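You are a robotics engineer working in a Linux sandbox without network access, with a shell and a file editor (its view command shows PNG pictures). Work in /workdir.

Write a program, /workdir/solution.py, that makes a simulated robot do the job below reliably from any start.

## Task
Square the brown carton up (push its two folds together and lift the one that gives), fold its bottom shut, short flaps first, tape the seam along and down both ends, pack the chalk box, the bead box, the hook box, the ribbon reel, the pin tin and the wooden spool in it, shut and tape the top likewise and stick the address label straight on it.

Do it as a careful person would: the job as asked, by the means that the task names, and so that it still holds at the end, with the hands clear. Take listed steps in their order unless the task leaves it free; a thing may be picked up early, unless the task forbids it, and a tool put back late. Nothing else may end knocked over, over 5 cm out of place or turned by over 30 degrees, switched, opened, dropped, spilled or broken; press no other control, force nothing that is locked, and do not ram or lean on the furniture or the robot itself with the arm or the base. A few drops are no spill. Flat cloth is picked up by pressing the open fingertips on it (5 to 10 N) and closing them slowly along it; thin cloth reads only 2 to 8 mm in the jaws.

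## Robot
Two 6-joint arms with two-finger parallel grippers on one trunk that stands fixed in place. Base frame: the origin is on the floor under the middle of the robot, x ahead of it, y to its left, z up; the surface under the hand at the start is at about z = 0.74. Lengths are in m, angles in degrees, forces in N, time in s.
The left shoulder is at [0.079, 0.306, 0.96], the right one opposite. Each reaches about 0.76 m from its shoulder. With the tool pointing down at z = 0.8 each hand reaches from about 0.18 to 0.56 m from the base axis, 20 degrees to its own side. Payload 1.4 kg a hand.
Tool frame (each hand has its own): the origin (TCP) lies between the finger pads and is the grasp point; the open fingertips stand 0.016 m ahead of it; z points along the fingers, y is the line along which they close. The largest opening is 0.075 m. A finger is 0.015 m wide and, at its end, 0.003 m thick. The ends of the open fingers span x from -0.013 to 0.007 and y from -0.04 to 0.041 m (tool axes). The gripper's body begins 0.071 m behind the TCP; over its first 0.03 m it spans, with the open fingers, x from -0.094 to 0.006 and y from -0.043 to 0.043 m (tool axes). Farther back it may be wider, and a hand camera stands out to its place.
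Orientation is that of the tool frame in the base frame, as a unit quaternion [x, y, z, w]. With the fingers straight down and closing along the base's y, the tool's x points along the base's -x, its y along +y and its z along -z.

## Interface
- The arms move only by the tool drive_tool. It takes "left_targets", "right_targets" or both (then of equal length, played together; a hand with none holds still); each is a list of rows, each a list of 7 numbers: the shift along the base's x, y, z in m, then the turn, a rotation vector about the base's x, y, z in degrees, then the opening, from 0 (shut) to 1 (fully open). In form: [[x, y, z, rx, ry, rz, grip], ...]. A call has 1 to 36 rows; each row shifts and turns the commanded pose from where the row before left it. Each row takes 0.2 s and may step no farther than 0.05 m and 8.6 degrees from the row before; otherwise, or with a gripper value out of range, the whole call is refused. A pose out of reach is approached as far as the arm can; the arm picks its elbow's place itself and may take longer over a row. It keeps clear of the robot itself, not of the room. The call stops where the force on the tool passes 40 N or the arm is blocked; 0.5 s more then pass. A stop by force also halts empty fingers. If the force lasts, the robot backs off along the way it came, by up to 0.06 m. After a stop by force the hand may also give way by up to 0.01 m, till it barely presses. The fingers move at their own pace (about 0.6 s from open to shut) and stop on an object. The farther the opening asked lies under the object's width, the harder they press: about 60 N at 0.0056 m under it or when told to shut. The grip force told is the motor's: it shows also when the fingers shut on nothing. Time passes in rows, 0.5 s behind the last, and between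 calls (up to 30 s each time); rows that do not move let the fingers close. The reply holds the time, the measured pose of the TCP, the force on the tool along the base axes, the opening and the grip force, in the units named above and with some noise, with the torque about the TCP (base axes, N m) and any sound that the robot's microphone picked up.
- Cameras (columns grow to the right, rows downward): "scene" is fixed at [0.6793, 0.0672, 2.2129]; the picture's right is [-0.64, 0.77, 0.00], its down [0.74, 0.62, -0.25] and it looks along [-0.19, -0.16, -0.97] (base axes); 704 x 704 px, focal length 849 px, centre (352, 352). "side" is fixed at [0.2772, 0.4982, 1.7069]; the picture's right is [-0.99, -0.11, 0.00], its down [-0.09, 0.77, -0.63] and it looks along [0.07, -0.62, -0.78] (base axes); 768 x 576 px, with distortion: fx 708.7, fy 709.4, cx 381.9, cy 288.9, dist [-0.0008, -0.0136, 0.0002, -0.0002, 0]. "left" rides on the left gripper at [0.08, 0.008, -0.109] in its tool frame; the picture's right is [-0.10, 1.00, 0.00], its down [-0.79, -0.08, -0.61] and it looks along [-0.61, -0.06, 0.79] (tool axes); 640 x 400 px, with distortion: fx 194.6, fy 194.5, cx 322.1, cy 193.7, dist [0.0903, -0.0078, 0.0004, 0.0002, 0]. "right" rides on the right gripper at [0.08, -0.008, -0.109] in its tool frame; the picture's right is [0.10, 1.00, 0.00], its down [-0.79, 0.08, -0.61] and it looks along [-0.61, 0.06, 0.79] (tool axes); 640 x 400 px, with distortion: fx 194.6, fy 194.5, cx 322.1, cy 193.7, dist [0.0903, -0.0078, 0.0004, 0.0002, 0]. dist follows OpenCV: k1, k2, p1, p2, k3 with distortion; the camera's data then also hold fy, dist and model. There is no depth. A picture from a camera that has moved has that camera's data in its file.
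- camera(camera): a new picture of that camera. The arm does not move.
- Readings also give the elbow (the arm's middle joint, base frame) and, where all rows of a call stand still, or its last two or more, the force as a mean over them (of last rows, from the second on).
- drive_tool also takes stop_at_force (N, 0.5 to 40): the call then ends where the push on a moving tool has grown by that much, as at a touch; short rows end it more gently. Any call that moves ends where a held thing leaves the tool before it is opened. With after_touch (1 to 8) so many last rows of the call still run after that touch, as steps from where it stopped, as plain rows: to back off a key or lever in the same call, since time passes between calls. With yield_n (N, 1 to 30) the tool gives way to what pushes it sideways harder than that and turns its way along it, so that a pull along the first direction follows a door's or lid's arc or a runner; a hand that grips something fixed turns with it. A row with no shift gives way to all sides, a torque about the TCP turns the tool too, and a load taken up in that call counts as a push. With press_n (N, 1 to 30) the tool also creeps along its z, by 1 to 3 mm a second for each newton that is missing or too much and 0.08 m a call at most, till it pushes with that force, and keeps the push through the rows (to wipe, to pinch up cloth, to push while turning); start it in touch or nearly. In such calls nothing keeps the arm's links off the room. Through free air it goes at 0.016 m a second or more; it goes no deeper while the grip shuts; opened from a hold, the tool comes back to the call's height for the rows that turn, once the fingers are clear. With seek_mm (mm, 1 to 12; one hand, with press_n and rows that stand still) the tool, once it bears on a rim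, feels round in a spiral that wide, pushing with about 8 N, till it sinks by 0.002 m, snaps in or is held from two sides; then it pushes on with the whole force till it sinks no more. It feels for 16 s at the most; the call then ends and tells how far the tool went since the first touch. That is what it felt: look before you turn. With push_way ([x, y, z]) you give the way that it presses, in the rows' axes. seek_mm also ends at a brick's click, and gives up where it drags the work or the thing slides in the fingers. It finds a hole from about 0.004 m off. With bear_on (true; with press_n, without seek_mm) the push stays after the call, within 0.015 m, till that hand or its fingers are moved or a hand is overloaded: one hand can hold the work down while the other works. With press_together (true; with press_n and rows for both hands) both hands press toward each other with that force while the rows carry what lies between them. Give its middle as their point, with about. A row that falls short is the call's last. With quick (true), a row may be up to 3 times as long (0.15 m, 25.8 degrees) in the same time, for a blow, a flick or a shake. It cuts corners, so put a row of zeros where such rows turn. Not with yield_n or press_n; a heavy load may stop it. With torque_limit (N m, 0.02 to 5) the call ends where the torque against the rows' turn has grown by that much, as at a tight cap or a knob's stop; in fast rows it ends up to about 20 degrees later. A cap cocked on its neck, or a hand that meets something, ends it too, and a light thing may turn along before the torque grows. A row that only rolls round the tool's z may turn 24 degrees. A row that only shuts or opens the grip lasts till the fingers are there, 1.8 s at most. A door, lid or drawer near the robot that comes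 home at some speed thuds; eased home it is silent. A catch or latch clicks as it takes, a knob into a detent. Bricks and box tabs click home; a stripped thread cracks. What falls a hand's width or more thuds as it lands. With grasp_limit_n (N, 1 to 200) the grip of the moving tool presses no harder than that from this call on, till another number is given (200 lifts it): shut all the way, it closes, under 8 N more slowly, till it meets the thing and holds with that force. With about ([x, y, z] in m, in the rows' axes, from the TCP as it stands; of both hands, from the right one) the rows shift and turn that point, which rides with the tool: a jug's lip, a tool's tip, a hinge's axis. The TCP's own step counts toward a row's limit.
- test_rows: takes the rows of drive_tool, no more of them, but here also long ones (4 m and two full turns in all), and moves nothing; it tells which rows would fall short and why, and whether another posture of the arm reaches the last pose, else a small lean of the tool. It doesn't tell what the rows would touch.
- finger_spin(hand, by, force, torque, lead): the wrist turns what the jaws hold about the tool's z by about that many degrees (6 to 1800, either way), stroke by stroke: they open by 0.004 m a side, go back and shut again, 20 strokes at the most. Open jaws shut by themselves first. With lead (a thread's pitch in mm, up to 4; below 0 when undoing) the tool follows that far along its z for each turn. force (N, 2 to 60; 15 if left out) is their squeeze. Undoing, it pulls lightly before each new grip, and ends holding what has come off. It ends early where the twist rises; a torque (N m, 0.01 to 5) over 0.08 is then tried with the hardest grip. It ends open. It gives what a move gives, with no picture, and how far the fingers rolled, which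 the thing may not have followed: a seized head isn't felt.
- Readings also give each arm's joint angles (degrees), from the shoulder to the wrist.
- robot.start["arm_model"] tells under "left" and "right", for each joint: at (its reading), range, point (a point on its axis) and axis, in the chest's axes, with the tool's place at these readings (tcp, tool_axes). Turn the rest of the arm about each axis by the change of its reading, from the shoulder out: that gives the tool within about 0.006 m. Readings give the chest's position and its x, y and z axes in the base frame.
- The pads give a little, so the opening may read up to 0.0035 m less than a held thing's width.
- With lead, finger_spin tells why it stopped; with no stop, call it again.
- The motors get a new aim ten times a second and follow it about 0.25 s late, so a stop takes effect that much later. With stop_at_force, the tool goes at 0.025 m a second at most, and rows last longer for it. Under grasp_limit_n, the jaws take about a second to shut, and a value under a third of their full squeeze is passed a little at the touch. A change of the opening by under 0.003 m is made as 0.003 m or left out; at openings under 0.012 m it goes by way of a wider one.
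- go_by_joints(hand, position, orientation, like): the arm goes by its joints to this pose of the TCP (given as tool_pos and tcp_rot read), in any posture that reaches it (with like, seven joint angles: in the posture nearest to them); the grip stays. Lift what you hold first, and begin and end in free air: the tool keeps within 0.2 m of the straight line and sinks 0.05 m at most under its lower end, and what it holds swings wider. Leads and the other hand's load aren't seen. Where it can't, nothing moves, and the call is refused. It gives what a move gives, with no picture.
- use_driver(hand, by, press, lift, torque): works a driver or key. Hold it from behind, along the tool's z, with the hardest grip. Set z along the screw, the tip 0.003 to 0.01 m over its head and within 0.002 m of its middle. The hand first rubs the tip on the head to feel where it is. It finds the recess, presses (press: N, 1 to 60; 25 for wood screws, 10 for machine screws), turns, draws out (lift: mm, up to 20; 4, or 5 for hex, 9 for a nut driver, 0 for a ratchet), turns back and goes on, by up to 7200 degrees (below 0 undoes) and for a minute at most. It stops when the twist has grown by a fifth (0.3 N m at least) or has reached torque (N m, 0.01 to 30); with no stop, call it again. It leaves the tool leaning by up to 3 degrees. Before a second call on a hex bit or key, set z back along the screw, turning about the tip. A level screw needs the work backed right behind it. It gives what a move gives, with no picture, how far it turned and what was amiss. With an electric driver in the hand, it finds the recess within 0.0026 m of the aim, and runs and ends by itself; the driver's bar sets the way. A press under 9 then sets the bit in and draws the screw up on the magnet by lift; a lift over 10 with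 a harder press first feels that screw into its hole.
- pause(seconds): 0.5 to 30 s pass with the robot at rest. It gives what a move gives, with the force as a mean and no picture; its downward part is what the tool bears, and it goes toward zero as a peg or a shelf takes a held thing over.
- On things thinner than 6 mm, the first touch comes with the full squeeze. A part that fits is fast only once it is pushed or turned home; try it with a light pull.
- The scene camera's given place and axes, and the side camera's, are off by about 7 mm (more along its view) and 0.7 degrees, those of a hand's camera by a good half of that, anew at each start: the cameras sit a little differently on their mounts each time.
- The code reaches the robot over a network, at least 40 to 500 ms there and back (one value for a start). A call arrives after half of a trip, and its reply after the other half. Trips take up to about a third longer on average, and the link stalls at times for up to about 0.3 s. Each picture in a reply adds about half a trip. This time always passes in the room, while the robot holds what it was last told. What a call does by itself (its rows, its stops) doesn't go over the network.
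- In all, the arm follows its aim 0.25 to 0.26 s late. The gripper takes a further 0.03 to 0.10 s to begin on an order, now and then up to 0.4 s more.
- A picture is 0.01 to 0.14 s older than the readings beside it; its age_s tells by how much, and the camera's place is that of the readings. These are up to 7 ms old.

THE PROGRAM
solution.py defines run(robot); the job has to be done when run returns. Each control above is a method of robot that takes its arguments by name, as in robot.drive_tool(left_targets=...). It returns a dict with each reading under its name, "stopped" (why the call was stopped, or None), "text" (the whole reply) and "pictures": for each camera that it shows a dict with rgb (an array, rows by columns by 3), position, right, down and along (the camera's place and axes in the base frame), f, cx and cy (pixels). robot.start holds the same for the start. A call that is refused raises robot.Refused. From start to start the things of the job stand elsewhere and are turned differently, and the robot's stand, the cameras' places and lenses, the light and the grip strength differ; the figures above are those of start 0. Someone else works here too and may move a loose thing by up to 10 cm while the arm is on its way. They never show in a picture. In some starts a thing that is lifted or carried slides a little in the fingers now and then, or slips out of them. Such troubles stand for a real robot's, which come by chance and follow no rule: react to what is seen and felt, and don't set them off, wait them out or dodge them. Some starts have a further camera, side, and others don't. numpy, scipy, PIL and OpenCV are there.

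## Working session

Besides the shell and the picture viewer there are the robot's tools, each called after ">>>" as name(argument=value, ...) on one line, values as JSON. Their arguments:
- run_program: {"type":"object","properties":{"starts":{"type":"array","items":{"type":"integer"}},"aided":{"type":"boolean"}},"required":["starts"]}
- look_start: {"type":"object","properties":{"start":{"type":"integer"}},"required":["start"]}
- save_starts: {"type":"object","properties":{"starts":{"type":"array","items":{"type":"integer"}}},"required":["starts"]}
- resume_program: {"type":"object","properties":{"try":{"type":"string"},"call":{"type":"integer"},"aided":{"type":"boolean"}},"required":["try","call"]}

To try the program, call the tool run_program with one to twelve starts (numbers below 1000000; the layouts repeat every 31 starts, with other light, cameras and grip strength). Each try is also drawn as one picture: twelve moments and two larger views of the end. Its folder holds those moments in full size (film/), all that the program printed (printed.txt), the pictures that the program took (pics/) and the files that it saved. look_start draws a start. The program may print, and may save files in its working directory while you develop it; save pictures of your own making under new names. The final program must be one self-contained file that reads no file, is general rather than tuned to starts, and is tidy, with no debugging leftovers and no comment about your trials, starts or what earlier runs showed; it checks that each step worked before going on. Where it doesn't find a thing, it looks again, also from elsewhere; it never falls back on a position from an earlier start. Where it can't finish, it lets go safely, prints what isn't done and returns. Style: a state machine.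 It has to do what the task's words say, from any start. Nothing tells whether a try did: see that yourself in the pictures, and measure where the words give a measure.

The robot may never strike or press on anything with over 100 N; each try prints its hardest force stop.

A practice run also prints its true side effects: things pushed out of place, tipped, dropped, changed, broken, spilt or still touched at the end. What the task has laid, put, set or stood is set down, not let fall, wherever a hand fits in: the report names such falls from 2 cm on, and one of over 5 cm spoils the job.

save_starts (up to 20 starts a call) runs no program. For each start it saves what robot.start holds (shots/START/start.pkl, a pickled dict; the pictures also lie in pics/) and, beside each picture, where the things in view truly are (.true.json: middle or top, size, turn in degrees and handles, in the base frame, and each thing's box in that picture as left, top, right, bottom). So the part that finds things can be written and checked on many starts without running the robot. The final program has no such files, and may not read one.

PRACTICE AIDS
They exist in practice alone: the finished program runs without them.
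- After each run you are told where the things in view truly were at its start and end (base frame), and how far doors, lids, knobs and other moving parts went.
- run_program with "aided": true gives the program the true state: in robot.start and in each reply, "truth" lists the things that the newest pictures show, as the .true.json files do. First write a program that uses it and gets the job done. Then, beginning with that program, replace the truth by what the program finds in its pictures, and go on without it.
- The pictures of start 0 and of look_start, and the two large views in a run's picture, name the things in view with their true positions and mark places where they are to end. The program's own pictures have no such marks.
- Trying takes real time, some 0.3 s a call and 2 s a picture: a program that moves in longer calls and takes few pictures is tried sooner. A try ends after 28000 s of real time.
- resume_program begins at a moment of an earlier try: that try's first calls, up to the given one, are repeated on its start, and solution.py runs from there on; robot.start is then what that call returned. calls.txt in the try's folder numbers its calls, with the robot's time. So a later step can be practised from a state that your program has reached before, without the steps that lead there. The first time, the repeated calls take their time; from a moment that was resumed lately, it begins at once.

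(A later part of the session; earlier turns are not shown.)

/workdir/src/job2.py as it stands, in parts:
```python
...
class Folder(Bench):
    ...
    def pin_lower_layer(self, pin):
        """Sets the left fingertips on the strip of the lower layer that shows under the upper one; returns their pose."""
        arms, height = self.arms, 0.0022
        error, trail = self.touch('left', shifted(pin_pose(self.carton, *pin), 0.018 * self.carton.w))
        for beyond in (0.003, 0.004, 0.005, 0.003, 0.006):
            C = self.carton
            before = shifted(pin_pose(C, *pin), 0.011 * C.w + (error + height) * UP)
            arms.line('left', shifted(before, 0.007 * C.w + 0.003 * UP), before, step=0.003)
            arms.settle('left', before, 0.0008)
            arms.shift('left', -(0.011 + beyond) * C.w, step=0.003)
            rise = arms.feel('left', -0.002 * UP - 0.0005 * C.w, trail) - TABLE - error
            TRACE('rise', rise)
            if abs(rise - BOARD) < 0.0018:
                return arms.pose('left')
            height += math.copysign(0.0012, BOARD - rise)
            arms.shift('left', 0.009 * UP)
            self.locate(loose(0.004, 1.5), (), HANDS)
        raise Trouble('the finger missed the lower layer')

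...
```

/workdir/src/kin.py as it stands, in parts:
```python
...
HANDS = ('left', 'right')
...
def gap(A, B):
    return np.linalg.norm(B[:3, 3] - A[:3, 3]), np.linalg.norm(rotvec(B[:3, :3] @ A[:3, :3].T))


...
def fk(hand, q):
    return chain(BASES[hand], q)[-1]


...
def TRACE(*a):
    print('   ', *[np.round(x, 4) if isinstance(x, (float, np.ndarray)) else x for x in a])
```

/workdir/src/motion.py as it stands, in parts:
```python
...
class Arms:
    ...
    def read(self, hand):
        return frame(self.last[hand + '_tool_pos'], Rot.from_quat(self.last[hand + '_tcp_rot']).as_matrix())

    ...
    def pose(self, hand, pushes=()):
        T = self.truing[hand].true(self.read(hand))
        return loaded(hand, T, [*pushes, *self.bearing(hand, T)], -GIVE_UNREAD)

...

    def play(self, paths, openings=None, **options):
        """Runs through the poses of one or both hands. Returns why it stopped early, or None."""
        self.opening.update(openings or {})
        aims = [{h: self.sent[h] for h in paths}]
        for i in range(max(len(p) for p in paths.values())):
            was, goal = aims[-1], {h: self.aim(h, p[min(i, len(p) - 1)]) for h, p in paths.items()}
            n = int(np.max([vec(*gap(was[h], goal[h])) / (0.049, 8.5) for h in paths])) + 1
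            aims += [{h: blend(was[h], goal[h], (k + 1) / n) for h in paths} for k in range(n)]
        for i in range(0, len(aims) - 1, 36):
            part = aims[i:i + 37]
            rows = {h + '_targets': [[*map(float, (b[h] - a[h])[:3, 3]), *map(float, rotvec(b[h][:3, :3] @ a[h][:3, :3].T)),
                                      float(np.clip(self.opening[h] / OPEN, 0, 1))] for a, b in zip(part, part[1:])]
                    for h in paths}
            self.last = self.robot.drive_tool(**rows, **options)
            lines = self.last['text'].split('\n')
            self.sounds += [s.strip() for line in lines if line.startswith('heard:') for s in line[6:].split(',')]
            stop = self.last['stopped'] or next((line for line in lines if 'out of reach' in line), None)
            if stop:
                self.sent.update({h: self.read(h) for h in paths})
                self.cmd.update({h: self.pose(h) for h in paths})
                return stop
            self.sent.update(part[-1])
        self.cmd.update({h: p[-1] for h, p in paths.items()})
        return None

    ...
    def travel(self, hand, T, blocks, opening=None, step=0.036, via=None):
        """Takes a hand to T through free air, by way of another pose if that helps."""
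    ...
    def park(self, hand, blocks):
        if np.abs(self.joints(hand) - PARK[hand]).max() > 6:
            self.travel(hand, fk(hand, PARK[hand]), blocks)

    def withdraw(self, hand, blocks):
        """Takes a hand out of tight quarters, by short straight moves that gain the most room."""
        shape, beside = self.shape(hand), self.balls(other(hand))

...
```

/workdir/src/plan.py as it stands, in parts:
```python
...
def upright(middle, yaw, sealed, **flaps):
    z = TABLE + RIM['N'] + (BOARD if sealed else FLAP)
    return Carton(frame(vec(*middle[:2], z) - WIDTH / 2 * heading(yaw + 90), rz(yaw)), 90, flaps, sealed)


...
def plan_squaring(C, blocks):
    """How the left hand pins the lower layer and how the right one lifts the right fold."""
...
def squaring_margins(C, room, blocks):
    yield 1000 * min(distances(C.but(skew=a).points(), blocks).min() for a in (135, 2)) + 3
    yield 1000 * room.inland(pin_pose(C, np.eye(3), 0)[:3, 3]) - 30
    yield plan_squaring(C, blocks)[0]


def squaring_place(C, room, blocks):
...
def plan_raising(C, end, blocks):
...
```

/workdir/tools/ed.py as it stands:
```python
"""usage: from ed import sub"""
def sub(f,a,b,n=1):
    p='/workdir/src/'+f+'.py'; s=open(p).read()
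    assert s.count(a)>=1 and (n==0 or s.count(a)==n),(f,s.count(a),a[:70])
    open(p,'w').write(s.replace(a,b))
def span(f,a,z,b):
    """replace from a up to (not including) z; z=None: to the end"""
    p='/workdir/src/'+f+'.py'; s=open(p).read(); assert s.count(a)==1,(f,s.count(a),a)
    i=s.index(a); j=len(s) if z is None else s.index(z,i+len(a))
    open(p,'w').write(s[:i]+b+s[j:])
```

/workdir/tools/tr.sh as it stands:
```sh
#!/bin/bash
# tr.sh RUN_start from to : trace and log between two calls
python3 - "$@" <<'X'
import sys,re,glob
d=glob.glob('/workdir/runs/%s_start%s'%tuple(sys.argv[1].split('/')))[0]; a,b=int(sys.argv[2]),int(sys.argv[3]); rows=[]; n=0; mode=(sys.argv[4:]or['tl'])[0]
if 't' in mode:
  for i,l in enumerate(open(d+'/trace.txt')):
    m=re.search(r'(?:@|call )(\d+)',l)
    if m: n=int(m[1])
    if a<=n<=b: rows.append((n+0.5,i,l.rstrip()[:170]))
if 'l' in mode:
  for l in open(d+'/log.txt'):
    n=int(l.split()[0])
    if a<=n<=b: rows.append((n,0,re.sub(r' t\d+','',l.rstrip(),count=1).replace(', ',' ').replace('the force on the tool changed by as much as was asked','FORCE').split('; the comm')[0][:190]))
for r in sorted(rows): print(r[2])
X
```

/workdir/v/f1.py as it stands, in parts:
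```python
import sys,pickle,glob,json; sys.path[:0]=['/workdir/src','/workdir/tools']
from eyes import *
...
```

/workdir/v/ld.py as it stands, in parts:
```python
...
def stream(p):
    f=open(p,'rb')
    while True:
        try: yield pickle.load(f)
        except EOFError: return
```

```bash
cd /workdir; cat src/harness.py; cat v/ld.py; grep -h -i "trouble" runs/*/log.txt | grep -i -E "force|blocked|stopped|left the" | sed 's/^[0-9 ]*//' | cut -c1-200 | sort | uniq -c | sort -rn | head -30
```

```text
"""dev harness: counts calls, checkpoints, logs fits against the truth"""
import sys,pickle,time,traceback,builtins,os,resource
sys.path.insert(0,'/workdir/src')
import job as J, vision, find
from job import *
np.set_printoptions(suppress=True,linewidth=200)
class Spy:
    def __init__(s,robot,n=0): s.r=robot; s.n=n; s.start=robot.start; s.Refused=robot.Refused; s.truth={}; s.fresh={}; s.t=0; s.pics=0
    def __getattr__(s,k):
        if k.startswith('__') or k=='r': raise AttributeError(k)
        def call(**kw):
            r=getattr(s.r,k)(**kw); s.n+=1; s.t=r.get('time_s',s.t)
            if k=='camera':
                s.pics+=1; new={t['name'].replace('brown carton','C'):t for t in r.get('truth') or []}; s.truth.update(new); s.fresh.update(new); s.lastpic=(s.pics,kw['camera'])
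                r['pictures'][kw['camera']]['id']=s.pics
            else:
                pickle.dump((s.n,k,kw,{a:b for a,b in r.items() if a not in('pictures','truth','text')}),open('calls.pkl','ab'))
                s.fresh={}; f=sys._getframe(1); w=[]
                while f and len(w)<12: w.append('%s:%d'%(f.f_code.co_name,f.f_lineno)) if 'job' in f.f_code.co_filename else None; f=f.f_back
                extra=[l for l in r['text'].split('\n') if not l.startswith(('left_','right_','time','chest')) and 'joints allow' not in l]
                open('log.txt','a').write('%d t%.0f %s %s %s\n'%(s.n,s.t,'<'.join(w[:2]),' '.join('%s%d %s F%s w%.4f'%(h[0].upper(),len(kw[h+'_targets']),r[h+'_tool_pos'],r[h+'_force'],r[h+'_grip_width']) for h in HANDS if h+'_targets' in kw),' '.join(extra)[:200]))
            return r
        return call
    def __reduce__(s): return (int,())
def short(k): return k[2:].replace(' flap','').replace(' bottom','B').replace(' top','T').replace('front','f').replace('back','b').replace('left','l').replace('right','r')
def told(spy,C=None):
    t=spy.fresh; o=[]
    if 'C' in t:
        c=t['C']; o.append('%s y%s t%s'%(np.round((C.T[:3,3]+(WIDTH*C.g+BOARD/2*C.f if C.sealed else -BOARD/2*C.f)-c['centre'])*1000).astype(int) if C else c['centre'],c.get('yaw'),c.get('tilt')))
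    w=[x['now'] if 'back' not in k else 180-x['now'] for k,x in t.items() if 'wall' in k and 'now' in x]
    if w: o.append('sk%.0f'%w[0])
    o+=['%s%.0f'%(short(k),x['now']) for k,x in sorted(t.items()) if 'flap' in k and abs(x['now'])>0.9]
    return ' '.join(o)
def main(robot,resume=None,state=None,stop=None):
    real=builtins.print
    def quiet(*a,**k):
        t=' '.join(map(str,a)); open('trace.txt','a').write(t+'\n')
        if t.startswith(('Trouble','Done','Not done','While','CRASH')): real(('@%d '%SPY.n+t.replace('Trouble in ',''))[:700 if t[0]=='C' else 110])
        if t.startswith('END'): real(t[:40])
    builtins.print=quiet
    if resume:
        run,n=resume.split('/'); import glob
        job,name=pickle.load(open(glob.glob(f'/workdir/runs/{run}*/state_{n}.pkl')[0],'rb')); spy=Spy(robot,int(n)); job.arms.robot=job.eyes.robot=spy; BASES.update({h:job.arms.truing[h].base@READ_BASES[h] for h in HANDS}); OFFSETS.update({h:job.arms.truing[h].offsets for h in HANDS})
    else: spy=Spy(robot); job=Job(spy); name='survey'
    builtins.SPY=spy
    for k,v in dict(slippery=[],packed=[],held=None,label=None,labelled=False,guesses=[],seams=1,relays=0).items(): job.__dict__.setdefault(k,v)
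    job.__dict__.setdefault('fallen',set()); job.__dict__.setdefault('bumps',[])
    if isinstance(job.packed,list): job.packed={n:slot_blocks(n,SLOTS[n]) for n in job.packed}
    for n,s in [*job.room.seen.items(),('tape gun',job.gun_home)]: s and s.__dict__.setdefault('kind',n)
    job.troubles=(Trouble,robot.Refused)
    builtins.BLAME=lambda: print('   at call',spy.n,'<'.join('%s:%d'%(f.name,f.lineno) for f in traceback.extract_tb(sys.exc_info()[2])[:0:-1]))
    class Done(BaseException): pass
    def check(job,st):
        tr=job.troubles; job.troubles=None; pickle.dump((job,st.__name__),open('state_%d.pkl'%spy.n,'wb')); job.troubles=tr; print('==',st.__name__,'call',spy.n,'t%.0f'%spy.t,'cpu%.0f'%time.process_time())
        if stop and stop(job,st.__name__): raise Done
    builtins.CHECKPOINT=check
    def peek(job,cam='scene'):
        spy.camera(camera=cam); g=spy.fresh.get('red tape gun'); x=''
        if g and job.hold is not None:
            G=job.arms.pose('right')@inv(job.hold); x='gun err(uvw) %s y%s t%s | est y%.0f t%.0f'%(np.round((apply(inv(G),g['centre'])-(.0937,.0165,0))*1000).astype(int),g.get('yaw'),g.get('tilt'),azimuth(G[:3,0]),math.degrees(math.acos(G[2,2])))
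        print('  peek@%d'%spy.n,told(spy,job.carton),x)
    builtins.PEEK=peek
    vi=View.__init__
    def vinit(s,p): vi(s,p); s.id=p.get('id')
    View.__init__=vinit
    fi=Fit.__init__
    def finit(s,shape,spread,views,*a):
        fi(s,shape,spread,views,*a); C=s.shape
        pickle.dump((spy.n,shape,spread,[(v.id,v.T,v.hidden,v.spread,v.pivot) for v in views],C,s.moves,dict(spy.fresh)),open('fits.pkl','ab'))
        if spread[0]>1e-5: print('  fit@%d %s (%.3f %.3f %.0f) sk%.0f %s sup%.2f n%d |'%(spy.n,''.join(v.camera[0] for v in views),*C.middle[:2],C.yaw,C.skew,' '.join('%s%.0f'%kv for kv in C.flaps.items() if abs(kv[1])>0.9),s.support,s.found),told(spy,C))
    Fit.__init__=finit
    import job1
    cal=job1.calibrate
    def cal2(S,m): r=cal(S,m); print('  cal',np.round(r[2]).astype(int),np.round(twist(r[1],m),3)); return r
    job1.calibrate=cal2
    se=find.search
    def search2(view,name,*a,**k):
        S=se(view,name,*a,**k); base=next((n for n in ITEMS if name.startswith(n)),name); t=spy.truth.get({'label':'address label','stuck label':'address label','hanging label':'address label','tape gun':'red tape gun'}.get(name,base))
        e=t and np.round((S.place-(vec(*t['centre'])+(rz(t['yaw'])@vec(-.0937,-.0165,0) if name=='tape gun' else 0)))[:2]*1000).astype(int)
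        pickle.dump((spy.n,name,a[:4],k,(view.id,view.T,view.hidden,view.spread,view.pivot),S,t),open('finds.pkl','ab'))
        if name!=base and S.score<0.55: pass
        elif S.score<0.7 and name!='rod block' or view.camera!='scene' or (t and np.abs(e).max()>5 and name!='rod block'): print('  see@%d'%spy.n,name,view.camera,'%.2f'%S.score,e,t and STENCILS[name].period and round(wrap(S.yaw-t['yaw'],STENCILS[name].period)))
        return S
    for m in list(sys.modules.values()):
        if getattr(m,'search',None) is se: m.search=search2
    try: job.run(getattr(job,state or name) if not callable(state) else type(job.run)(state,job))
    except Done: pass
    except Exception:
        print('CRASH',''.join(traceback.format_exc().splitlines(True)[-7:]))
    for c in ('scene','left','right'): spy.camera(camera=c)
    print('END call',spy.n,'t%.0f'%spy.t,'cpu%.0f'%time.process_time(),'mem%d'%(resource.getrusage(0).ru_maxrss/1024),told(spy))
import sys,pickle,glob,time; sys.path.insert(0,'/workdir/src'); sys.path.insert(0,'/workdir/v')
from job import *
np.set_printoptions(precision=3,suppress=True,linewidth=200)
def load(run,n):
    r,s=run.split('/'); d=f'/workdir/runs/{r}_start{s}'
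    n=max(k for k in (int(f.split('_')[-1][:-4]) for f in glob.glob(d+'/state_*.pkl')) if k<=n)
    job,name=pickle.load(open(f'{d}/state_{n}.pkl','rb')); BASES.update({h:job.arms.truing[h].base@READ_BASES[h] for h in HANDS}); OFFSETS.update({h:job.arms.truing[h].offsets for h in HANDS}); job.at=(n,name); return job
def stream(p):
    f=open(p,'rb')
    while True:
        try: yield pickle.load(f)
        except EOFError: return
```

```bash
cd /workdir; tools/tr.sh 101/33 62 130 tl | cut -c1-200; grep -h "rise" runs/09*/trace.txt runs/1*/trace.txt | awk '{print $NF}' | sort | tr '\n' ' '
```

```text
  fit@62 slr (0.511 -0.171 -94) sk2  sup0.94 n588 | [-3  1  0] y-94.0 t0 sk2
== square call 62 t106 cpu12
63 go_both:47<open_up:84 L6 [0.381 -0.0303 0.8025] F[-0.3 -0.6 2.1] w0.0000
64 go_both:47<open_up:84 R16 [0.5155 -0.3874 0.8085] F[0.5 -1.3 0.9] w0.0000
  fit@67 slr (0.512 -0.170 -94) sk2  sup0.94 n634 | [-3  2  0] y-94.0 t0 sk2
    feel right 0.7488 0.0005 [0.  0.3 0. ]
    feel right 0.7466 0.0003 [ 0.2 -0.7  0.7]
    feel right 0.7438 -0.0004 [-3.7  1.1  1. ]
    feel right 0.7433 0.0011 [-1.9  0.   3. ]
    feel right 0.7426 0.0023 [-4.4  0.7  4.5]
    feel right 0.7422 0.0039 [-1.7  0.   4.3]
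    table right 0.003 0.0023
    feel left 0.7474 0.0002 [0.8 0.5 0.3]
    feel left 0.7455 0.0003 [-1.2  1.1  1.6]
    feel left 0.7448 0.0017 [-0.4  0.2  2. ]
    feel left 0.7443 0.0031 [-0.7  1.5  1.4]
    feel left 0.7437 0.0045 [-0.6  1.3  2.4]
    table left 0.0046 0.0012
    feel left 0.7498 0.0022 [-0.3  0.1  1.2]
    feel left 0.7491 0.0036 [-2.6  2.2  5. ]
    rise 0.0052
68 touch:21<open_up:87 R4 [0.5149 -0.3868 0.7663] F[-0.3 -0.3 -0.4] w0.0000
69 touch:22<open_up:87 R1 [0.5148 -0.3867 0.7642] F[-0.5 0.0 0.3] w0.0000
70 touch:24<open_up:87 R1 [0.5146 -0.3866 0.7627] F[0.0 0.3 0.0] w0.0000
71 touch:24<open_up:87 R1 [0.5144 -0.3865 0.7605] F[0.2 -0.7 0.7] w0.0000
72 touch:24<open_up:87 R1 [0.5139 -0.3866 0.7577] F[-3.7 1.1 1.0] w0.0000
73 touch:24<open_up:87 R1 [0.5139 -0.3869 0.7572] F[-1.9 0.0 3.0] w0.0000
74 touch:24<open_up:87 R1 [0.5134 -0.3845 0.7563] F[-4.4 0.7 4.5] w0.0000
75 touch:24<open_up:87 R1 [0.5135 -0.384 0.7559] F[-1.7 0.0 4.3] w0.0000
76 open_up:88<square:73 R1 [0.5139 -0.3838 0.7589] F[0.4 0.6 -1.3] w0.0000
77 touch:21<pin_lower_layer:65 L4 [0.3804 -0.0298 0.7594] F[0.1 -0.2 1.8] w0.0000
78 touch:22<pin_lower_layer:65 L1 [0.3816 -0.0307 0.7565] F[-1.0 2.2 0.3] w0.0000
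79 touch:24<pin_lower_layer:65 L1 [0.381 -0.0305 0.7548] F[0.8 0.5 0.3] w0.0000
80 touch:24<pin_lower_layer:65 L1 [0.3818 -0.0301 0.7529] F[-1.2 1.1 1.6] w0.0000
81 touch:24<pin_lower_layer:65 L1 [0.3829 -0.031 0.752] F[-0.4 0.2 2.0] w0.0000
82 touch:24<pin_lower_layer:65 L1 [0.384 -0.0314 0.7513] F[-0.7 1.5 1.4] w0.0000
83 touch:24<pin_lower_layer:65 L1 [0.3848 -0.0321 0.7506] F[-0.6 1.3 2.4] w0.0000
84 pin_lower_layer:69<open_up:89 L9 [0.3891 -0.0305 0.7593] F[-1.3 0.4 1.4] w0.0000
85 pin_lower_layer:70<open_up:89 L1 [0.3899 -0.0302 0.7585] F[-0.5 -0.7 0.2] w0.0000
86 pin_lower_layer:70<open_up:89 L1 [0.3898 -0.0301 0.7583] F[-0.5 -0.2 1.4] w0.0000
87 pin_lower_layer:71<open_up:89 L5 [0.4034 -0.032 0.758] F[-1.3 0.7 1.7] w0.0000
88 pin_lower_layer:72<open_up:89 L1 [0.4042 -0.0318 0.7568] F[-0.3 0.1 1.2] w0.0000
89 pin_lower_layer:72<open_up:89 L1 [0.4048 -0.0316 0.7561] F[-2.6 2.2 5.0] w0.0000
90 open_up:90<square:73 L14 [0.4023 -0.0284 0.7515] F[-3.5 1.9 21.4] w0.0000
  fit@93 slr (0.512 -0.169 -94) sk2  sup0.91 n551 | [-2  3  0] y-94.0 t0 sk2
Trouble in square: stopped in row 1 (left hand): the force on the tool passed its limit at 40 N (the readings are from after the stop); the commanded pose is now the meas
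94 swing:94<open_up:96 R36 [0.5326 -0.3445 0.8426] F[2.2 -8.6 -0.2] w0.0000
95 swing:94<open_up:96 R1 [0.532 -0.337 0.8484] F[-2.8 0.2 -0.1] w0.0000 stops so far: 1 the hardest at 40 N stopped in row 1 (left hand): the force on the tool passed its limit at 40 N (the
   at call 95 run:164<line:170<swing:94<open_up:96<square:73
96 free_hands:251<regroup:272 L5 [0.4261 -0.0453 0.7699] F[-0.1 -0.7 0.8] w0.0000 stops so far: 1 the hardest at 40 N
97 free_hands:251<regroup:272 R4 [0.532 -0.337 0.8485] F[-1.5 1.5 0.1] w0.0000 stops so far: 1 the hardest at 40 N
98 park:35<free_hands:261 R14 [0.3142 -0.2785 1.1973] F[0.9 -0.3 1.1] w0.0000 stops so far: 1 the hardest at 40 N
99 park:35<free_hands:261 L21 [0.3118 0.3884 1.0937] F[0.6 -0.1 -1.3] w0.0000 stops so far: 1 the hardest at 40 N
100 locate:171<regroup:276 L15 [0.4672 -0.0063 0.9401] F[-2.7 0.3 0.6] w0.0000 stops so far: 1 the hardest at 40 N
101 locate:171<regroup:276 R9 [0.2808 -0.2946 0.959] F[0.5 -0.3 1.7] w0.0000 stops so far: 1 the hardest at 40 N
  fit@104 slr (0.534 -0.136 -90) sk2 R2 N3 F-1 sup0.93 n526 | [-4  2  0] y-90.0 t0 sk2
  fit@104 slr (0.534 -0.136 -90) sk2 N3 sup0.94 n534 | [-4  2  0] y-90.0 t0 sk2
  fit@104 slr (0.534 -0.136 -90) sk2 R2 F-1 sup0.92 n530 | [-4  2  0] y-90.0 t0 sk2
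  fit@104 slr (0.534 -0.136 -90) sk2 N4 F-1 sup0.93 n543 | [-4  1  0] y-90.0 t0 sk2
  fit@104 slr (0.513 -0.083 -92) sk76 L8 N17 F6 sup0.17 n118 | [-25  -2   0] y-90.0 t0 sk2
== make_room call 105 t169 cpu16
106 park:35<make_room:53 L19 [0.312 0.3874 1.0942] F[-1.4 -0.2 -2.0] w0.0000 stops so far: 1 the hardest at 40 N
107 park:35<make_room:53 R9 [0.3132 -0.2792 1.1947] F[0.2 -0.2 -2.1] w0.0000 stops so far: 1 the hardest at 40 N
  fit@109 s (0.534 -0.136 -90) sk2 N3 sup0.92 n238 | [-4  2  0] y-90.0 t0
    slide -3.1156 15.1177 [-0.     -0.04   -0.0003] 0.0
110 go_both:47<slide_flat:43 L16 [0.5234 0.0562 0.8375] F[-1.8 0.5 0.2] w0.0000 stops so far: 1 the hardest at 40 N
111 go_both:47<slide_flat:43 R14 [0.4891 -0.3461 0.8138] F[0.0 0.2 0.9] w0.0000 stops so far: 1 the hardest at 40 N
  fit@114 slr (0.534 -0.136 -90) sk2 N3 sup0.93 n521 | [-4  2  0] y-90.0 t0 sk2
    feel left 0.7718 -0.0 [0.9 0.5 0.9]
    feel left 0.7694 -0.0004 [ 0.3 -1.   0. ]
    feel left 0.7674 -0.0004 [ 0.6 -0.3  0.6]
    feel left 0.7653 -0.0005 [-1.5  0.4  1.1]
    feel left 0.763 -0.0009 [-1.3  0.   1.2]
    feel left 0.7617 -0.0002 [-1.2  0.7  1.2]
    feel left 0.7601 0.0002 [-0.9  0.5  1.5]
    feel left 0.7578 -0.0 [-0.4 -0.6  0.5]
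    feel left 0.7554 -0.0004 [ 0.8 -0.2  0.3]
    feel left 0.754 0.0001 [0.1 0.1 1.2]
    feel left 0.7513 -0.0006 [-0.2  0.1  1. ]
    feel left 0.7491 -0.0008 [ 0.4 -0.1 -0.7]
    feel left 0.7481 0.0002 [-1.2  0.5  1.5]
    feel left 0.7478 0.002 [0.7 0.5 6.1]
    feel left 0.7471 0.0032 [-0.1  0.8  6.2]
    table left 0.0077 0.0258
    feel right 0.7479 0.0002 [-0.4  0.7  0.9]
    feel right 0.7456 -0.0001 [ 0.6 -0.8  0. ]
    feel right 0.7427 -0.0009 [-2.   1.3  1.4]
    feel right 0.7425 0.0008 [-1.7  0.5  2.4]
    feel right 0.7422 0.0026 [-1.5  0.1  4.9]
    feel right 0.7422 0.0045 [-1.9 -1.3  6.9]
    table right 0.0031 0.0017
115 touch:21<slide_flat:46 L5 [0.5248 0.0558 0.7874] F[0.4 -1.7 0.4] w0.0000 stops so far: 1 the hardest at 40 N
116 touch:22<slide_flat:46 L1 [0.5245 0.0564 0.7848] F[-0.7 1.3 1.2] w0.0000 stops so far: 1 the hardest at 40 N
117 touch:24<slide_flat:46 L1 [0.5242 0.0562 0.7827] F[0.9 0.5 0.9] w0.0000 stops so far: 1 the hardest at 40 N
118 touch:24<slide_flat:46 L1 [0.5244 0.056 0.7803] F[0.3 -1.0 0.0] w0.0000 stops so far: 1 the hardest at 40 N
119 touch:24<slide_flat:46 L1 [0.5239 0.056 0.7783] F[0.6 -0.3 0.6] w0.0000 stops so far: 1 the hardest at 40 N
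120 touch:24<slide_flat:46 L1 [0.5239 0.0563 0.7763] F[-1.5 0.4 1.1] w0.0000 stops so far: 1 the hardest at 40 N
121 touch:24<slide_flat:46 L1 [0.5242 0.056 0.7739] F[-1.3 0.0 1.2] w0.0000 stops so far: 1 the hardest at 40 N
122 touch:24<slide_flat:46 L1 [0.5242 0.056 0.7726] F[-1.2 0.7 1.2] w0.0000 stops so far: 1 the hardest at 40 N
123 touch:24<slide_flat:46 L1 [0.5244 0.056 0.771] F[-0.9 0.5 1.5] w0.0000 stops so far: 1 the hardest at 40 N
124 touch:24<slide_flat:46 L1 [0.5246 0.0558 0.7687] F[-0.4 -0.6 0.5] w0.0000 stops so far: 1 the hardest at 40 N
125 touch:24<slide_flat:46 L1 [0.5245 0.0559 0.7663] F[0.8 -0.2 0.3] w0.0000 stops so far: 1 the hardest at 40 N
126 touch:24<slide_flat:46 L1 [0.5243 0.0565 0.7648] F[0.1 0.1 1.2] w0.0000 stops so far: 1 the hardest at 40 N
127 touch:24<slide_flat:46 L1 [0.5245 0.0561 0.7621] F[-0.2 0.1 1.0] w0.0000 stops so far: 1 the hardest at 40 N
128 touch:24<slide_flat:46 L1 [0.5246 0.0559 0.76] F[0.4 -0.1 -0.7] w0.0000 stops so far: 1 the hardest at 40 N
129 touch:24<slide_flat:46 L1 [0.5244 0.0563 0.759] F[-1.2 0.5 1.5] w0.0000 stops so far: 1 the hardest at 40 N
130 touch:24<slide_flat:46 L1 [0.5239 0.0549 0.7586] F[0.7 0.5 6.1] w0.0000 stops so far: 1 the hardest at 40 N
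0.0026 0.0026 0.0027 0.0027 0.0028 0.0028 0.0029 0.0029 0.003 0.0031 0.0031 0.0031 0.0031 0.0032 0.0032 0.0033 0.0033 0.0033 0.0033 0.0033 0.0034 0.0034 0.0035 0.0036 0.0036 0.0037 0.0037 0.0037 0.0037 0.0042 0.0043 0.0044 0.0052 0.0058 0.0067 0.0076 0.0077 0.008 0.008 0.0084 0.0085 0.0102 
```

```bash
cd /workdir; grep -n "BOARD *[,=]" src/carton.py src/kin.py src/body.py | head -3; cat > v/t1.py <<'E'
from ld import *
import re
for d in sorted(glob.glob('/workdir/runs/09[6-9]_*')+glob.glob('/workdir/runs/10*')):
    try: L=open(d+'/log.txt').read().split('\n'); C={c[0]:c for c in stream(d+'/calls.pkl')}
    except Exception: continue
    ns=[int(l.split()[0]) for l in L if 'swing:' in l and 'open_up' in l]
    if not ns: continue
    a=C[max(k for k in C if k<ns[0])][3]
    print(d[-12:],a['left_force'][2],*[(np.round(1000*(np.array(C[n][3]['left_tool_pos'])-a['left_tool_pos']),1).tolist(),C[n][3]['left_force'][2]) for n in ns[:3]])
E
cd v; python3 t1.py | tail -32; grep -h "stopped in" ../runs/*/log.txt | sed 's/.*stopped in/stopped in/' | cut -c1-200 | sort | uniq -c | sort -rn | head; python3 -c "
from ld import *
print([c[3]['stopped'] for c in stream('/workdir/runs/101_start33/calls.pkl') if c[3].get('stopped')][:1])"
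```

```text
src/carton.py:6:LENGTH, WIDTH, BOARD, FLAP, SLOT = 0.22, 0.15, 0.0035, 0.075, 0.003
/096_start10 21.5 ([1.9, -1.1, 1.3], 19.0) ([1.9, -1.0, 1.3], 19.5) ([2.5, -0.6, 1.0], 18.2)
/096_start12 24.2 ([0.9, -0.1, -0.1], 24.4) ([0.9, -0.1, -0.1], 24.4) ([1.0, -0.2, 0.0], 23.6)
s/099_start1 22.2 ([1.1, -0.1, 0.6], 20.7) ([1.1, -0.1, 0.6], 20.3) ([1.2, -0.3, 0.6], 20.9)
/099_start10 23.5 ([1.0, 0.4, -0.4], 21.2) ([1.0, 0.4, -0.4], 21.1) ([1.4, 0.9, -0.7], 21.4)
/099_start13 22.7 ([0.9, -0.3, 0.2], 20.0) ([1.0, -0.3, 0.2], 22.4) ([1.2, -0.2, 0.3], 20.6)
/099_start25 22.3 ([0.5, 0.2, 0.2], 21.2) ([0.5, 0.2, 0.2], 21.2) ([0.6, 0.4, 0.2], 21.4)
/099_start27 22.0 ([0.7, -0.2, 0.8], 21.6) ([0.7, -0.2, 0.8], 21.7) ([0.0, -9.6, 1.4], 19.9)
s/099_start3 20.0 ([0.4, 0.4, -0.1], 20.6) ([0.4, 0.4, -0.1], 21.0) ([0.4, 0.4, -0.1], 21.1)
s/099_start5 20.9 ([0.6, -0.1, 0.3], 20.1) ([0.6, -0.1, 0.3], 20.3) ([0.7, -0.1, 0.3], 21.0)
s/099_start8 21.3 ([0.5, 0.1, 0.1], 21.2) ([0.5, 0.1, 0.1], 22.5) ([0.4, -0.2, -0.1], 21.4)
/101_start31 23.0 ([1.0, 0.0, 0.3], 21.1) ([1.0, -0.1, 0.3], 20.8) ([1.1, -0.1, 0.3], 22.7)
/101_start32 24.1 ([1.0, 0.5, -0.4], 21.5) ([1.0, 0.5, -0.4], 22.1) ([1.1, 0.3, -0.3], 22.5)
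/101_start33 21.4 ([0.3, 0.8, 0.2], 20.4) ([-1.8, 1.5, -3.0], 1.1)
/101_start37 23.0 ([0.6, 0.1, 0.2], 19.4) ([0.6, 0.6, 0.0], 20.0) ([0.6, 0.5, 0.1], 20.8)
/101_start42 24.8 ([0.7, 0.1, 0.2], 24.2) ([0.7, 0.1, 0.2], 23.6) ([1.0, -0.1, 0.4], 23.2)
/101_start43 19.3 ([0.7, 0.0, 0.2], 19.3) ([0.7, 0.0, 0.2], 18.7) ([0.8, 0.0, 0.2], 19.9)
/101_start45 22.0 ([0.2, 0.0, 0.1], 21.4) ([0.2, 0.0, 0.1], 20.6) ([0.3, 0.0, 0.1], 22.0)
/101_start46 23.3 ([0.8, 0.1, -0.3], 21.8) ([0.8, 0.1, -0.3], 21.8) ([0.9, 0.1, -0.4], 22.0)
     79 stopped in row 2 (right hand): the held thing left the tool; the commanded pose is now the measured one
     44 stopped in row 5 (right hand): the force on the tool changed by as much as was asked; the commanded pose now lies on the row's line, as far along as the tool got
     35 stopped in row 4 (right hand): the force on the tool changed by as much as was asked; the commanded pose now lies on the row's line, as far along as the tool got
     35 stopped in row 3 (right hand): the force on the tool changed by as much as was asked; the commanded pose now lies on the row's line, as far along as the tool got
     18 stopped in row 4 (left hand): the force on the tool changed by as much as was asked; the commanded pose now lies on the row's line, as far along as the tool got
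     13 stopped in row 26 (right hand): the force on the tool changed by as much as was asked; the commanded pose now lies on the row's line, as far along as the tool got
     12 stopped in row 9 (right hand): the force on the tool changed by as much as was asked; the commanded pose now lies on the row's line, as far along as the tool got
     12 stopped in row 21 (right hand): the force on the tool changed by as much as was asked; the commanded pose now lies on the row's line, as far along as the tool got
     11 stopped in row 8 (right hand): the force on the tool changed by as much as was asked; the commanded pose now lies on the row's line, as far along as the tool got
     11 stopped in row 3 (left hand): the force on the tool changed by as much as was asked; the commanded pose now lies on the row's line, as far along as the tool got
['stopped in row 1 (left hand): the force on the tool passed its limit at 40 N (the readings are from after the stop); the commanded pose is now the measured one']
```

```bash
cd /workdir; cat > v/e1.py <<'E'
import sys; sys.path.insert(0,'/workdir/tools')
from ed import *
sub('motion',"""                self.sent.update({h: self.read(h) for h in paths})
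                self.cmd.update({h: self.pose(h) for h in paths})
                return stop
""","""                self.halted([h for h in HANDS if h in paths or h + ' hand' in stop])
                return stop
""")
sub('motion',"""    def play(self, paths""","""    def halted(self, hands):
        \"\"\"Notes that a stop has made the hands' commands what they read.\"\"\"
        self.sent.update({h: self.read(h) for h in hands})
        self.cmd.update({h: self.pose(h) for h in hands})

    def play(self, paths""")
sub('motion',"""            self.travel(hand, fk(hand, PARK[hand]), blocks)
""","""            self.travel(hand, fk(hand, PARK[hand]), blocks)
            if gap(self.pose(hand), self.cmd[hand])[0] > 0.012:
                TRACE('astray', hand, gap(self.pose(hand), self.cmd[hand]))
                self.halted([hand])
""")
sub('job2',"if abs(rise - BOARD) < 0.0018:","if 0.5 * BOARD < rise < 1.35 * BOARD:")
sub('plan',"""    yield plan_squaring(C, blocks)[0]

""","""    yield plan_raising(C.but(skew=72), upright(*FOLDING_SPOTS[0], False), [])[0] + 2
    yield plan_squaring(C, blocks)[0]

""")
E
python3 v/e1.py; sed -n 60,114p src/body.py; cat v/dry.py
```

```text
def room_gap(balls, blocks):
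    """The least distance between the balls and the table or any of the blocks."""
    P, r = balls[:, :3], balls[:, 3]
    return (np.minimum(P[:, 2] - TABLE, distances(P, blocks)) - r).min()


def self_gap(hand, balls):
    """The least distance between an arm's outer part and the trunk or its own upper arm."""
    as_read = balls[:-8, :3] + (READ_BASES[hand] - BASES[hand])[:3, 3]
    return min((distances(as_read, TRUNK) - balls[:-8, 3]).min() - 0.002, arms_gap(balls[:-9], balls[-3:]))


def arms_gap(a, b):
    d = np.linalg.norm(a[:, None, :3] - b[None, :, :3], axis=2)
    return (d - a[:, None, 3] - b[None, :, 3]).min()


def comfort(poses, opening=0.0, blocks=(), load=np.zeros((0, 4))):
    """How well poses of one or both hands can be taken: the least of the spare joint angles (degrees) and the gaps (mm).

    The fingers may touch the table and the work. The load is the right hand's."""
    joints = {hand: ik(hand, T) for hand, T in poses.items()}
    least = min(spare(hand, q) for hand, q in joints.items())
    if least < 0:
        return least - 30
    shape = hand_balls(opening)
    arms = [arm_balls(hand, q, shape if hand == 'left' else np.vstack([shape, load])) for hand, q in joints.items()]
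    gaps = [min(self_gap(hand, balls) - 0.008, room_gap(balls[TOUCHING:], blocks)) for hand, balls in zip(joints, arms)]
    fingers = np.vstack([balls[:TOUCHING] for balls in arms])
    gaps.append(2 * (distances(fingers[:, :3], [b for b in blocks if not b.work]) - fingers[:, 3]).min())
    if len(arms) == 2:
        gaps.append(arms_gap(*arms) - 0.018)
    return min(least, 1000 * min(gaps))


def best(options, margins, enough=15.0):
    """The option whose least margin is largest, with that margin; or the first one whose margins are all enough."""
    top = (-math.inf, None)
    for option in options:
        least = math.inf
        for margin in margins(option):
            least = min(least, margin)
            if least <= top[0] + 0.02:
                break
        else:
            top = (least, option)
            if least >= enough:
                break
    return top


def variants(*choices):
    """All combinations of the choices, those made of early ones first."""
    ranks = sorted(itertools.product(*[range(len(c)) for c in choices]), key=sum)
    return [tuple(c[i] for c, i in zip(choices, rank)) for rank in ranks]
"""kinematic dry run: dry.py [-v] seed layouts..."""
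import sys,time,builtins,traceback; sys.path[:0]=['/workdir/src','/workdir/v']
import kin; V='-v' in sys.argv; A=[a for a in sys.argv[1:] if a!='-v']
NOTES=[]
def TR(*a):
    if V: print('   ',*[np.round(x,3) if isinstance(x,(float,np.ndarray)) else x for x in a])
kin.TRACE=TR
from job import *
import job as J,job2,job3,job4,job5,job1
from rooms import room,flat
class Bot:
    class Refused(Exception): pass
    def __init__(s): s.T={h:chain(READ_BASES[h],vec(18*SIDE[h],7,103,70,0,0))[-1] for h in HANDS}; s.w=dict.fromkeys(HANDS,.075); s.obj=dict.fromkeys(HANDS,0); s.t=0
    def pause(s,**k):
        r=dict(stopped=None,text='')
        for h in HANDS: r.update({h+'_tool_pos':s.T[h][:3,3],h+'_tcp_rot':Rot.from_matrix(s.T[h][:3,:3]).as_quat(),h+'_grip_width':s.w[h],h+'_force':[0,0,0]})
        return r
    def drive_tool(s,**k):
        for h in HANDS:
            for r in k.get(h+'_targets',[]):
                s.T[h]=frame(s.T[h][:3,3]+r[:3],spin(r[3:6])@s.T[h][:3,:3]); s.t+=.2
                if r[6]>0: s.obj[h]=0
                s.w[h]=max(r[6]*OPEN,s.obj[h])
        s.t+=.8; return s.pause()
class Dry(Job):
    def survey(s):
        s.arms.true_up({h:Truing(h,s.rng.normal(size=23)*(seed>0)) for h in HANDS}); s.room=room(s.lay); s.carton=flat(s.lay); s.gun_home=s.room.seen['tape gun']; s.eyes.scene_eye=vec(.68,.07,2.2)
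        s.arms.feel=lambda h,step,trail:(s.arms.shift(h,3*step),s.arms.tip(h)[2]+(0.004 if step[:2].any() else -0.002))[1]
        g=s.arms.grip
        def grip(h,o,**k):
            if o==0: s.arms.robot.obj[h]=s.wide
            g(h,o,**k)
        s.arms.grip=grip; s.park(); return s.clear_bench
    def locate(s,spread,watchers=HANDS,cameras=(),guesses=()):
        for h in watchers: s.eyes.watch(h,s.carton.middle,.16,s.around()) or NOTES.append('nowatch')
        if len(guesses)==2 and guesses[1].f[2]<-0.08 and abs(guesses[1].w[2])>.5: s.carton=guesses[1]
        elif watchers: d=np.zeros(11); d[[0,1,5]]=s.rng.normal(size=3)*(.004,.004,1.2)*(seed>0); s.carton=s.carton.nudged(d)
        if s.carton.flaps['N']==88: s.carton=s.carton.but(**SHUT)
        return s.carton
    def review(s): pass
    def note(s,*a): pass
    def approach(s,h,n,hover,o): s.go(h,hover(s.room.seen[n]),o); s.wide=0.021 if 'gun' in n else s.wide; return s.room.seen[n]
    def pinch(s,h,f): s.wide=.0035; Job.pinch(s,h,f)
    def lift_item(s,n,take): s.wide=girth(s.room.seen[n].kind,take[1]); s.lifts+=1; Job.lift_item(s,n,take)
    def strips(s): return [5]
    def peel(s): s.wide=0; Job.peel(s)
    def views_of_label(s,p): yield type('V',(),dict(camera=''))
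    def find_label(s): return label_place(s.carton)
job5.search_hanging=lambda v,L:(1,np.eye(4))
rq=job2.required
def req(plan,what):
    if plan[0]<4 and what!='take an item': NOTES.append('%s %.0f'%(what,plan[0]))
    return rq(plan,what)
for m in (J,job2,job3,job4,job5): m.required=req
builtins.PEEK=lambda *a:None
builtins.BLAME=lambda: print('     at','<'.join('%s:%d'%(f.name,f.lineno) for f in traceback.extract_tb(sys.exc_info()[2])[:1:-1]))
def CP(j,st):
    t=time.process_time(); 
    if t-j.t>12: NOTES.append('cpu %s %.0f'%(j.st,t-j.t))
    j.t,j.st=t,st.__name__; V and print('==',st.__name__)
builtins.CHECKPOINT=CP
J.TRIES=4
def make(l):
    j=Dry(Bot()); j.lay=l; j.rng=np.random.default_rng(seed*100+l); j.lifts=0; j.t=time.process_time(); return j
seed=int(A[0]) if A else 0
if __name__=='__main__':
  for l in map(int,A[1:]):
    t=time.process_time(); NOTES.clear(); j=make(l); out=[]; real=builtins.print
    if not V: builtins.print=lambda *a:out.append(' '.join(map(str,a)))
    try: j.run(j.survey)
    except Exception: out.append(''.join(traceback.format_exc().splitlines(True)[-5:]))
    builtins.print=real
    print(l,'t%.0f cpu%.0f lifts%d'%(j.arms.robot.t,time.process_time()-t,j.lifts),'; '.join(dict.fromkeys(NOTES)),'|',' '.join(o.strip()[:20 if o.startswith('Not') else 500] for o in dict.fromkeys(out)),flush=True)
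```

```bash
cd /workdir; cat tools/pic.py tools/m.py; tools/tr.sh 101/45 810 860 tl | cut -c1-170 | head -70; cat src/eyes.py
```

```text
"""pic.py RUN/START CALL... -> paths of the pictures taken at (or last before) these calls"""
import sys,glob
def pic(run,call):
    d='/workdir/runs/%s_start%s'%tuple(run.split('/'))
    P=[p for p in sorted(glob.glob(d+'/pics/*.png'),key=lambda p:int(p.split('/')[-1].split('_')[0])) if '/000_' not in p]
    C=[int(l.split()[0]) for l in open(d+'/calls.txt') if 'camera' in l and l[0].isdigit()]
    C=C[len(C)-len(P):]
    return [p for p,c in zip(P,C) if c<=call][-1]
if __name__=='__main__': print(*[pic(sys.argv[1],int(c)) for c in sys.argv[2:]])
"""m.py cols scale file[:l,t,r,b] ... -> v/a.png"""
import sys; from PIL import Image
cols,sc=int(sys.argv[1]),float(sys.argv[2]); ims=[]
for a in sys.argv[3:]:
    f,*c=a.split(':'); im=Image.open(f).convert('RGB')
    if c: im=im.crop(eval(c[0]))
    s=float(c[1]) if len(c)>1 else sc
    ims.append(im.resize((int(im.width*s),int(im.height*s)),Image.LANCZOS))
w,h=max(i.width for i in ims),max(i.height for i in ims); o=Image.new('RGB',(w*cols,h*((len(ims)+cols-1)//cols)))
for k,i in enumerate(ims): o.paste(i,(k%cols*w,k//cols*h))
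o.save('/workdir/v/a.png')
810 locate:171<fold_long:135 L16 [0.4468 0.0007 0.9529] F[-3.1 0.3 0.0] w0.0275
  fit@813 slr (0.474 -0.198 -52) sk92 L89 R89 N41 F42 sup0.86 n589 | [0 3 2] y-52.0 t90 sk88 bT41 fT42 lB90 lT88 rT88
== take_gun call 813 t1254 cpu74
814 go:42<approach:109 R31 [0.4296 -0.4718 0.8617] F[-1.6 1.5 -0.7] w0.0551
  see@815 tape gun right 0.59 [3 0] 0
816 park:35<approach:113 L15 [0.3039 0.4124 1.0711] F[0.4 0.4 1.0] w0.0275
817 park:35<approach:113 R22 [0.3116 -0.2789 1.1873] F[-0.2 0.0 -1.6] w0.0551
  see@818 tape gun scene 0.87 [-1  7] -1
819 go:42<approach:120 R22 [0.4316 -0.4691 0.862] F[-0.4 0.2 -0.1] w0.0551
820 lift_gun:16<take_gun:148 R12 [0.3928 -0.5002 0.7712] F[-0.1 -0.3 0.7] w0.0551
821 lift_gun:17<take_gun:148 R1 [0.393 -0.5004 0.7703] F[-1.0 -2.0 2.6] w0.0218
  peek@822 [0 3 2] y-52.0 t90 sk88 bB90 bT41 rB90 rT88
823 lift_gun:24<take_gun:148 R7 [0.3951 -0.5003 0.8203] F[0.6 0.3 -4.9] w0.0218
  peek@824 [0 3 2] y-52.0 t90 sk88 bB90 bT41 rB90 rT88 gun err(uvw) [3 2 3] y39.0 t0 | est y38 t1
== tape call 824 t1284 cpu77
Trouble in tape: stopped in row 28 (right hand): the held thing left the tool; the commanded pose is now the measured one
825 go:42<tape_seam:70 R36 [0.5552 -0.4843 1.0178] F[2.0 -1.0 0.3] w0.0000 stopped in row 28 (right hand): the held thing left the tool
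   at call 825 run:164<travel:222<go:42<tape_seam:70<tape:154
826 free_hands:251<regroup:272 L4 [0.3073 0.4108 1.0677] F[0.4 0.4 1.5] w0.0275
827 free_hands:251<regroup:272 R4 [0.5587 -0.4862 1.0266] F[-0.6 -0.5 -1.4] w0.0000
828 park:35<free_hands:261 R12 [0.3127 -0.2748 1.1889] F[0.3 -0.5 -0.3] w0.0000
829 locate:171<regroup:276 L15 [0.4473 0.0005 0.9547] F[-2.4 0.9 -1.2] w0.0275
830 locate:171<regroup:276 R9 [0.2902 -0.2775 0.9642] F[0.5 -0.5 0.6] w0.0000
  fit@833 slr (0.470 -0.191 -54) sk92 L88 R88 N41 F43 sup0.83 n564 | [0 2 2] y-54.0 t90 sk88 bT41 fT42 lB90 lT88 rT88
  fit@833 slr (0.469 -0.191 -54) sk92 L89 R86 N41 F97 sup0.75 n485 | [-1  2  2] y-54.0 t90 sk88 bT41 fT42 lB90 lT88 rT88
  see@834 tape gun scene 0.57 [106  64] -3
835 views_of:81<find:96 R10 [0.3436 -0.4867 1.0053] F[0.3 -0.2 0.8] w0.0000
  see@836 tape gun right 0.53 [63 39] -12
  see@837 tape gun scene 0.57 [106  64] -3
838 views_of:81<find:96 R8 [0.2323 -0.4995 1.0403] F[-0.6 0.7 -0.9] w0.0000
  see@839 tape gun right 0.53 [122  73] -8
  see@840 tape gun scene 0.57 [108  66] -3
841 views_of:81<find:96 R21 [0.4597 -0.4522 0.9615] F[0.2 0.1 -0.3] w0.0000
  see@842 tape gun right 0.45 [-70 -27] -18
  see@843 tape gun scene 0.48 [-3 16] 6
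844 views_of:81<find:96 R25 [0.3831 -0.446 1.0142] F[-0.2 1.7 -0.3] w0.0000
  see@845 tape gun right 0.54 [-9 17] -11
  see@846 tape gun scene 0.57 [-15  16] -10
Trouble in tape: the tape gun was not found
   at call 846 find:101<note:104<regroup:278
847 free_hands:251<regroup:272 L4 [0.4509 -0.0003 0.9517] F[0.8 0.4 0.6] w0.0275
848 free_hands:251<regroup:272 R4 [0.384 -0.4467 1.0147] F[-0.5 0.6 -1.3] w0.0000
849 park:35<free_hands:261 R13 [0.3128 -0.2751 1.1896] F[0.5 0.2 -2.0] w0.0000
850 park:35<free_hands:261 L16 [0.3035 0.4125 1.0709] F[0.5 -0.3 1.4] w0.0275
851 locate:171<regroup:276 L15 [0.442 0.0051 0.9543] F[-1.0 0.6 0.4] w0.0275
852 locate:171<regroup:276 R9 [0.2869 -0.2753 0.9647] F[-0.1 -0.2 0.2] w0.0000
  fit@855 slr (0.469 -0.191 -54) sk92 L88 R89 N41 F42 sup0.85 n575 | [-1  2  2] y-54.0 t90 sk88 bT41 fT42 lB90 lT88 rT88
  fit@855 slr (0.469 -0.191 -54) sk92 L88 R89 N41 F42 sup0.85 n574 | [-1  2  2] y-54.0 t90 sk88 bT41 fT42 lB90 lT88 rT88
  fit@855 slr (0.469 -0.191 -54) sk92 L88 R89 N41 F97 sup0.75 n476 | [-1  2  2] y-54.0 t90 sk88 bT41 fT42 lB90 lT88 rT88
  see@856 tape gun scene 0.57 [-17  14] -10
857 views_of:81<find:96 R10 [0.343 -0.4882 1.0058] F[-0.6 1.3 -1.3] w0.0000
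  see@858 tape gun right 0.53 [-59 -10] -19
  see@859 tape gun scene 0.57 [-17  14] -10
860 views_of:81<find:96 R8 [0.2326 -0.4991 1.0423] F[-0.3 0.5 0.2] w0.0000
from motion import *


# ---------------------------------------------------------------- looking

EYE = vec(0.08, 0, -0.109)


def looking(target, az, dip, distance, roll):
    """A tool pose from which the hand's camera sees a point clear of the fingers."""
    R = pointing(az, dip, roll) @ ry(14)
    return frame(target - distance * heading(az, dip) - R @ EYE, R)


def vantages(hand, target, distances=(0.38, 0.32, 0.45)):
    """Poses for looking at a point, the handiest first."""
    az, s = azimuth(target - arm_base(hand)), SIDE[hand]
    options = variants((20, 45, 0, 70, -25), (45, 32, 60, 75), distances, (0, 45, -45, 90, -90))
    return (looking(target, az - s * swing, dip, distance, s * roll) for swing, dip, distance, roll in options)


class Eyes:
    """Takes pictures and places them in the true frame."""

    def __init__(self, robot, arms):
        self.robot, self.arms = robot, arms
        self.mount, self.scene_move, self.scene_eye, self.doubt = {}, np.eye(4), None, 6.0

    def look(self, camera, at_load=False):
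        view = View(self.robot.camera(camera=camera)['pictures'][camera])
        view.camera, view.given = camera, view.T
        view.reads = {h: self.arms.read(h) for h in HANDS}
        view.shapes = {h: hand_balls(self.arms.width(h)) if at_load else self.arms.shape(h) for h in HANDS}
        if camera in HANDS:
            self.mount.setdefault(camera, inv(view.reads[camera]) @ view.T)
            view.reads[camera] = view.T @ inv(self.mount[camera])
            view.shapes[camera] = hand_balls(self.arms.width(camera))[:-4]
        return self.place(view)

    def place(self, view):
        tools = {h: self.arms.truing[h].true(view.reads[h]) for h in HANDS}
        view.hidden = np.vstack([arm_balls(h, reach(h, tools[h]), view.shapes[h]) for h in HANDS])
        if view.camera in HANDS:
            view.tool = tools[view.camera]
            view.T = view.tool @ self.arms.truing[view.camera].mount @ self.mount[view.camera]
            view.pivot, view.spread = view.tool[:3, 3], self.doubt * vec(0.003, 0.003, 0.003, 0.6, 0.6, 0.6)
        else:
            view.T = self.scene_move @ view.given
            view.pivot, view.spread = vec(0.45, -0.2, TABLE), vec(0.002, 0.002, 0.004, 0.3, 0.3, 0.25)
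            self.scene_eye = view.T[:3, 3]
        return view

    def unblocked(self, hand, T, target, radius):
        """By how many millimetres an arm in this pose keeps out of the scene camera's view of a ball."""
        balls = arm_balls(hand, reach(hand, T), hand_balls(0))
        return 1000 * (np.linalg.norm(np.cross(balls[:, :3] - target, unit(self.scene_eye - target)), axis=1) - balls[:, 3] - radius).min()

    def watch(self, hand, target, radius, blocks, skip=0, **options):
        """Takes a hand to where both it and the scene camera see a ball; skip leaves out the handiest poses."""
        beside = self.arms.balls(other(hand))

        def margins(T):
            yield comfort({hand: T}, 0.03, blocks)
            balls = arm_balls(hand, reach(hand, T), hand_balls(0.03))
            yield 1000 * min(room_gap(balls, blocks) - 0.025, arms_gap(balls, beside) - 0.05)
            yield 12 + 0.05 * self.unblocked(hand, T, target, radius)

        poses = (T for T in itertools.islice(vantages(hand, target, **options), skip, None) if spare(hand, ik(hand, T)) > 0)
        margin, T = best(poses, margins, 12)
        if margin < 2:
            return False
        d, a = gap(T, self.arms.cmd[hand])
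        if d > 0.03 or a > 6:
            self.arms.travel(hand, T, blocks)
        return True


def roughly(view, C):
    """The carton moved and turned on the table to where the view is brownest."""
    grid = np.array([(x, y, 0) for x in (-0.9, 0, 0.9) for y in (-0.8, 0.8)])
    P = np.vstack([apply(b.T, grid * b.half) for b in C.blocks()])
    shifts = np.array([(x, y, 0) for x in np.arange(-12, 13) * 0.0125 for y in np.arange(-12, 13) * 0.0125])
    brown, found = view.brown(), []
    for yaw in range(-40, 41, 8):
        M = about(C.middle, rz(yaw))
        Q = apply(M, P) + shifts[:, None]
        score = np.where(view.shows(Q.reshape(-1, 3)).reshape(Q.shape[:2]), view.read(brown, view.pixels(Q)), 0.6).mean(axis=1)
        score -= 0.1 * np.linalg.norm(shifts, axis=1) + 0.0003 * abs(yaw)
        found.append((score.max(), shifted(M, shifts[score.argmax()])))
    return C.but(max(found, key=lambda f: f[0])[1] @ C.T)
```

```bash
cd /workdir; p(){ python3 tools/pic.py "$@"; }; python3 tools/m.py 3 2 $(p 101/45 836):180,40,460,260 $(p 101/45 842):180,40,460,260 $(p 101/45 845):180,40,460,260 $(p 101/45 815):120,20,540,350:1.33 $(p 101/45 834):130,130,270,240:4 $(p 099/5 266):180,40,460,260; grep -h "tape gun" runs/10*/trace.txt | grep -E "see@.*(right|left)" | awk '{print $5}' | sort | tr '\n' ' ' | cut -c1-900
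```

```text
0.44 0.44 0.44 0.45 0.45 0.45 0.53 0.53 0.53 0.53 0.53 0.53 0.53 0.53 0.53 0.53 0.53 0.53 0.53 0.53 0.53 0.53 0.54 0.54 0.58 0.59 0.59 0.60 0.61 0.61 0.62 0.63 0.65 0.65 0.66 0.66 0.70 0.71 0.75 0.75 0.76 0.76 0.78 0.78 0.78 0.78 0.78 0.78 0.78 0.79 0.79 0.80 0.80 0.80 0.80 0.80 0.80 0.81 0.81 0.87 0.88 
```

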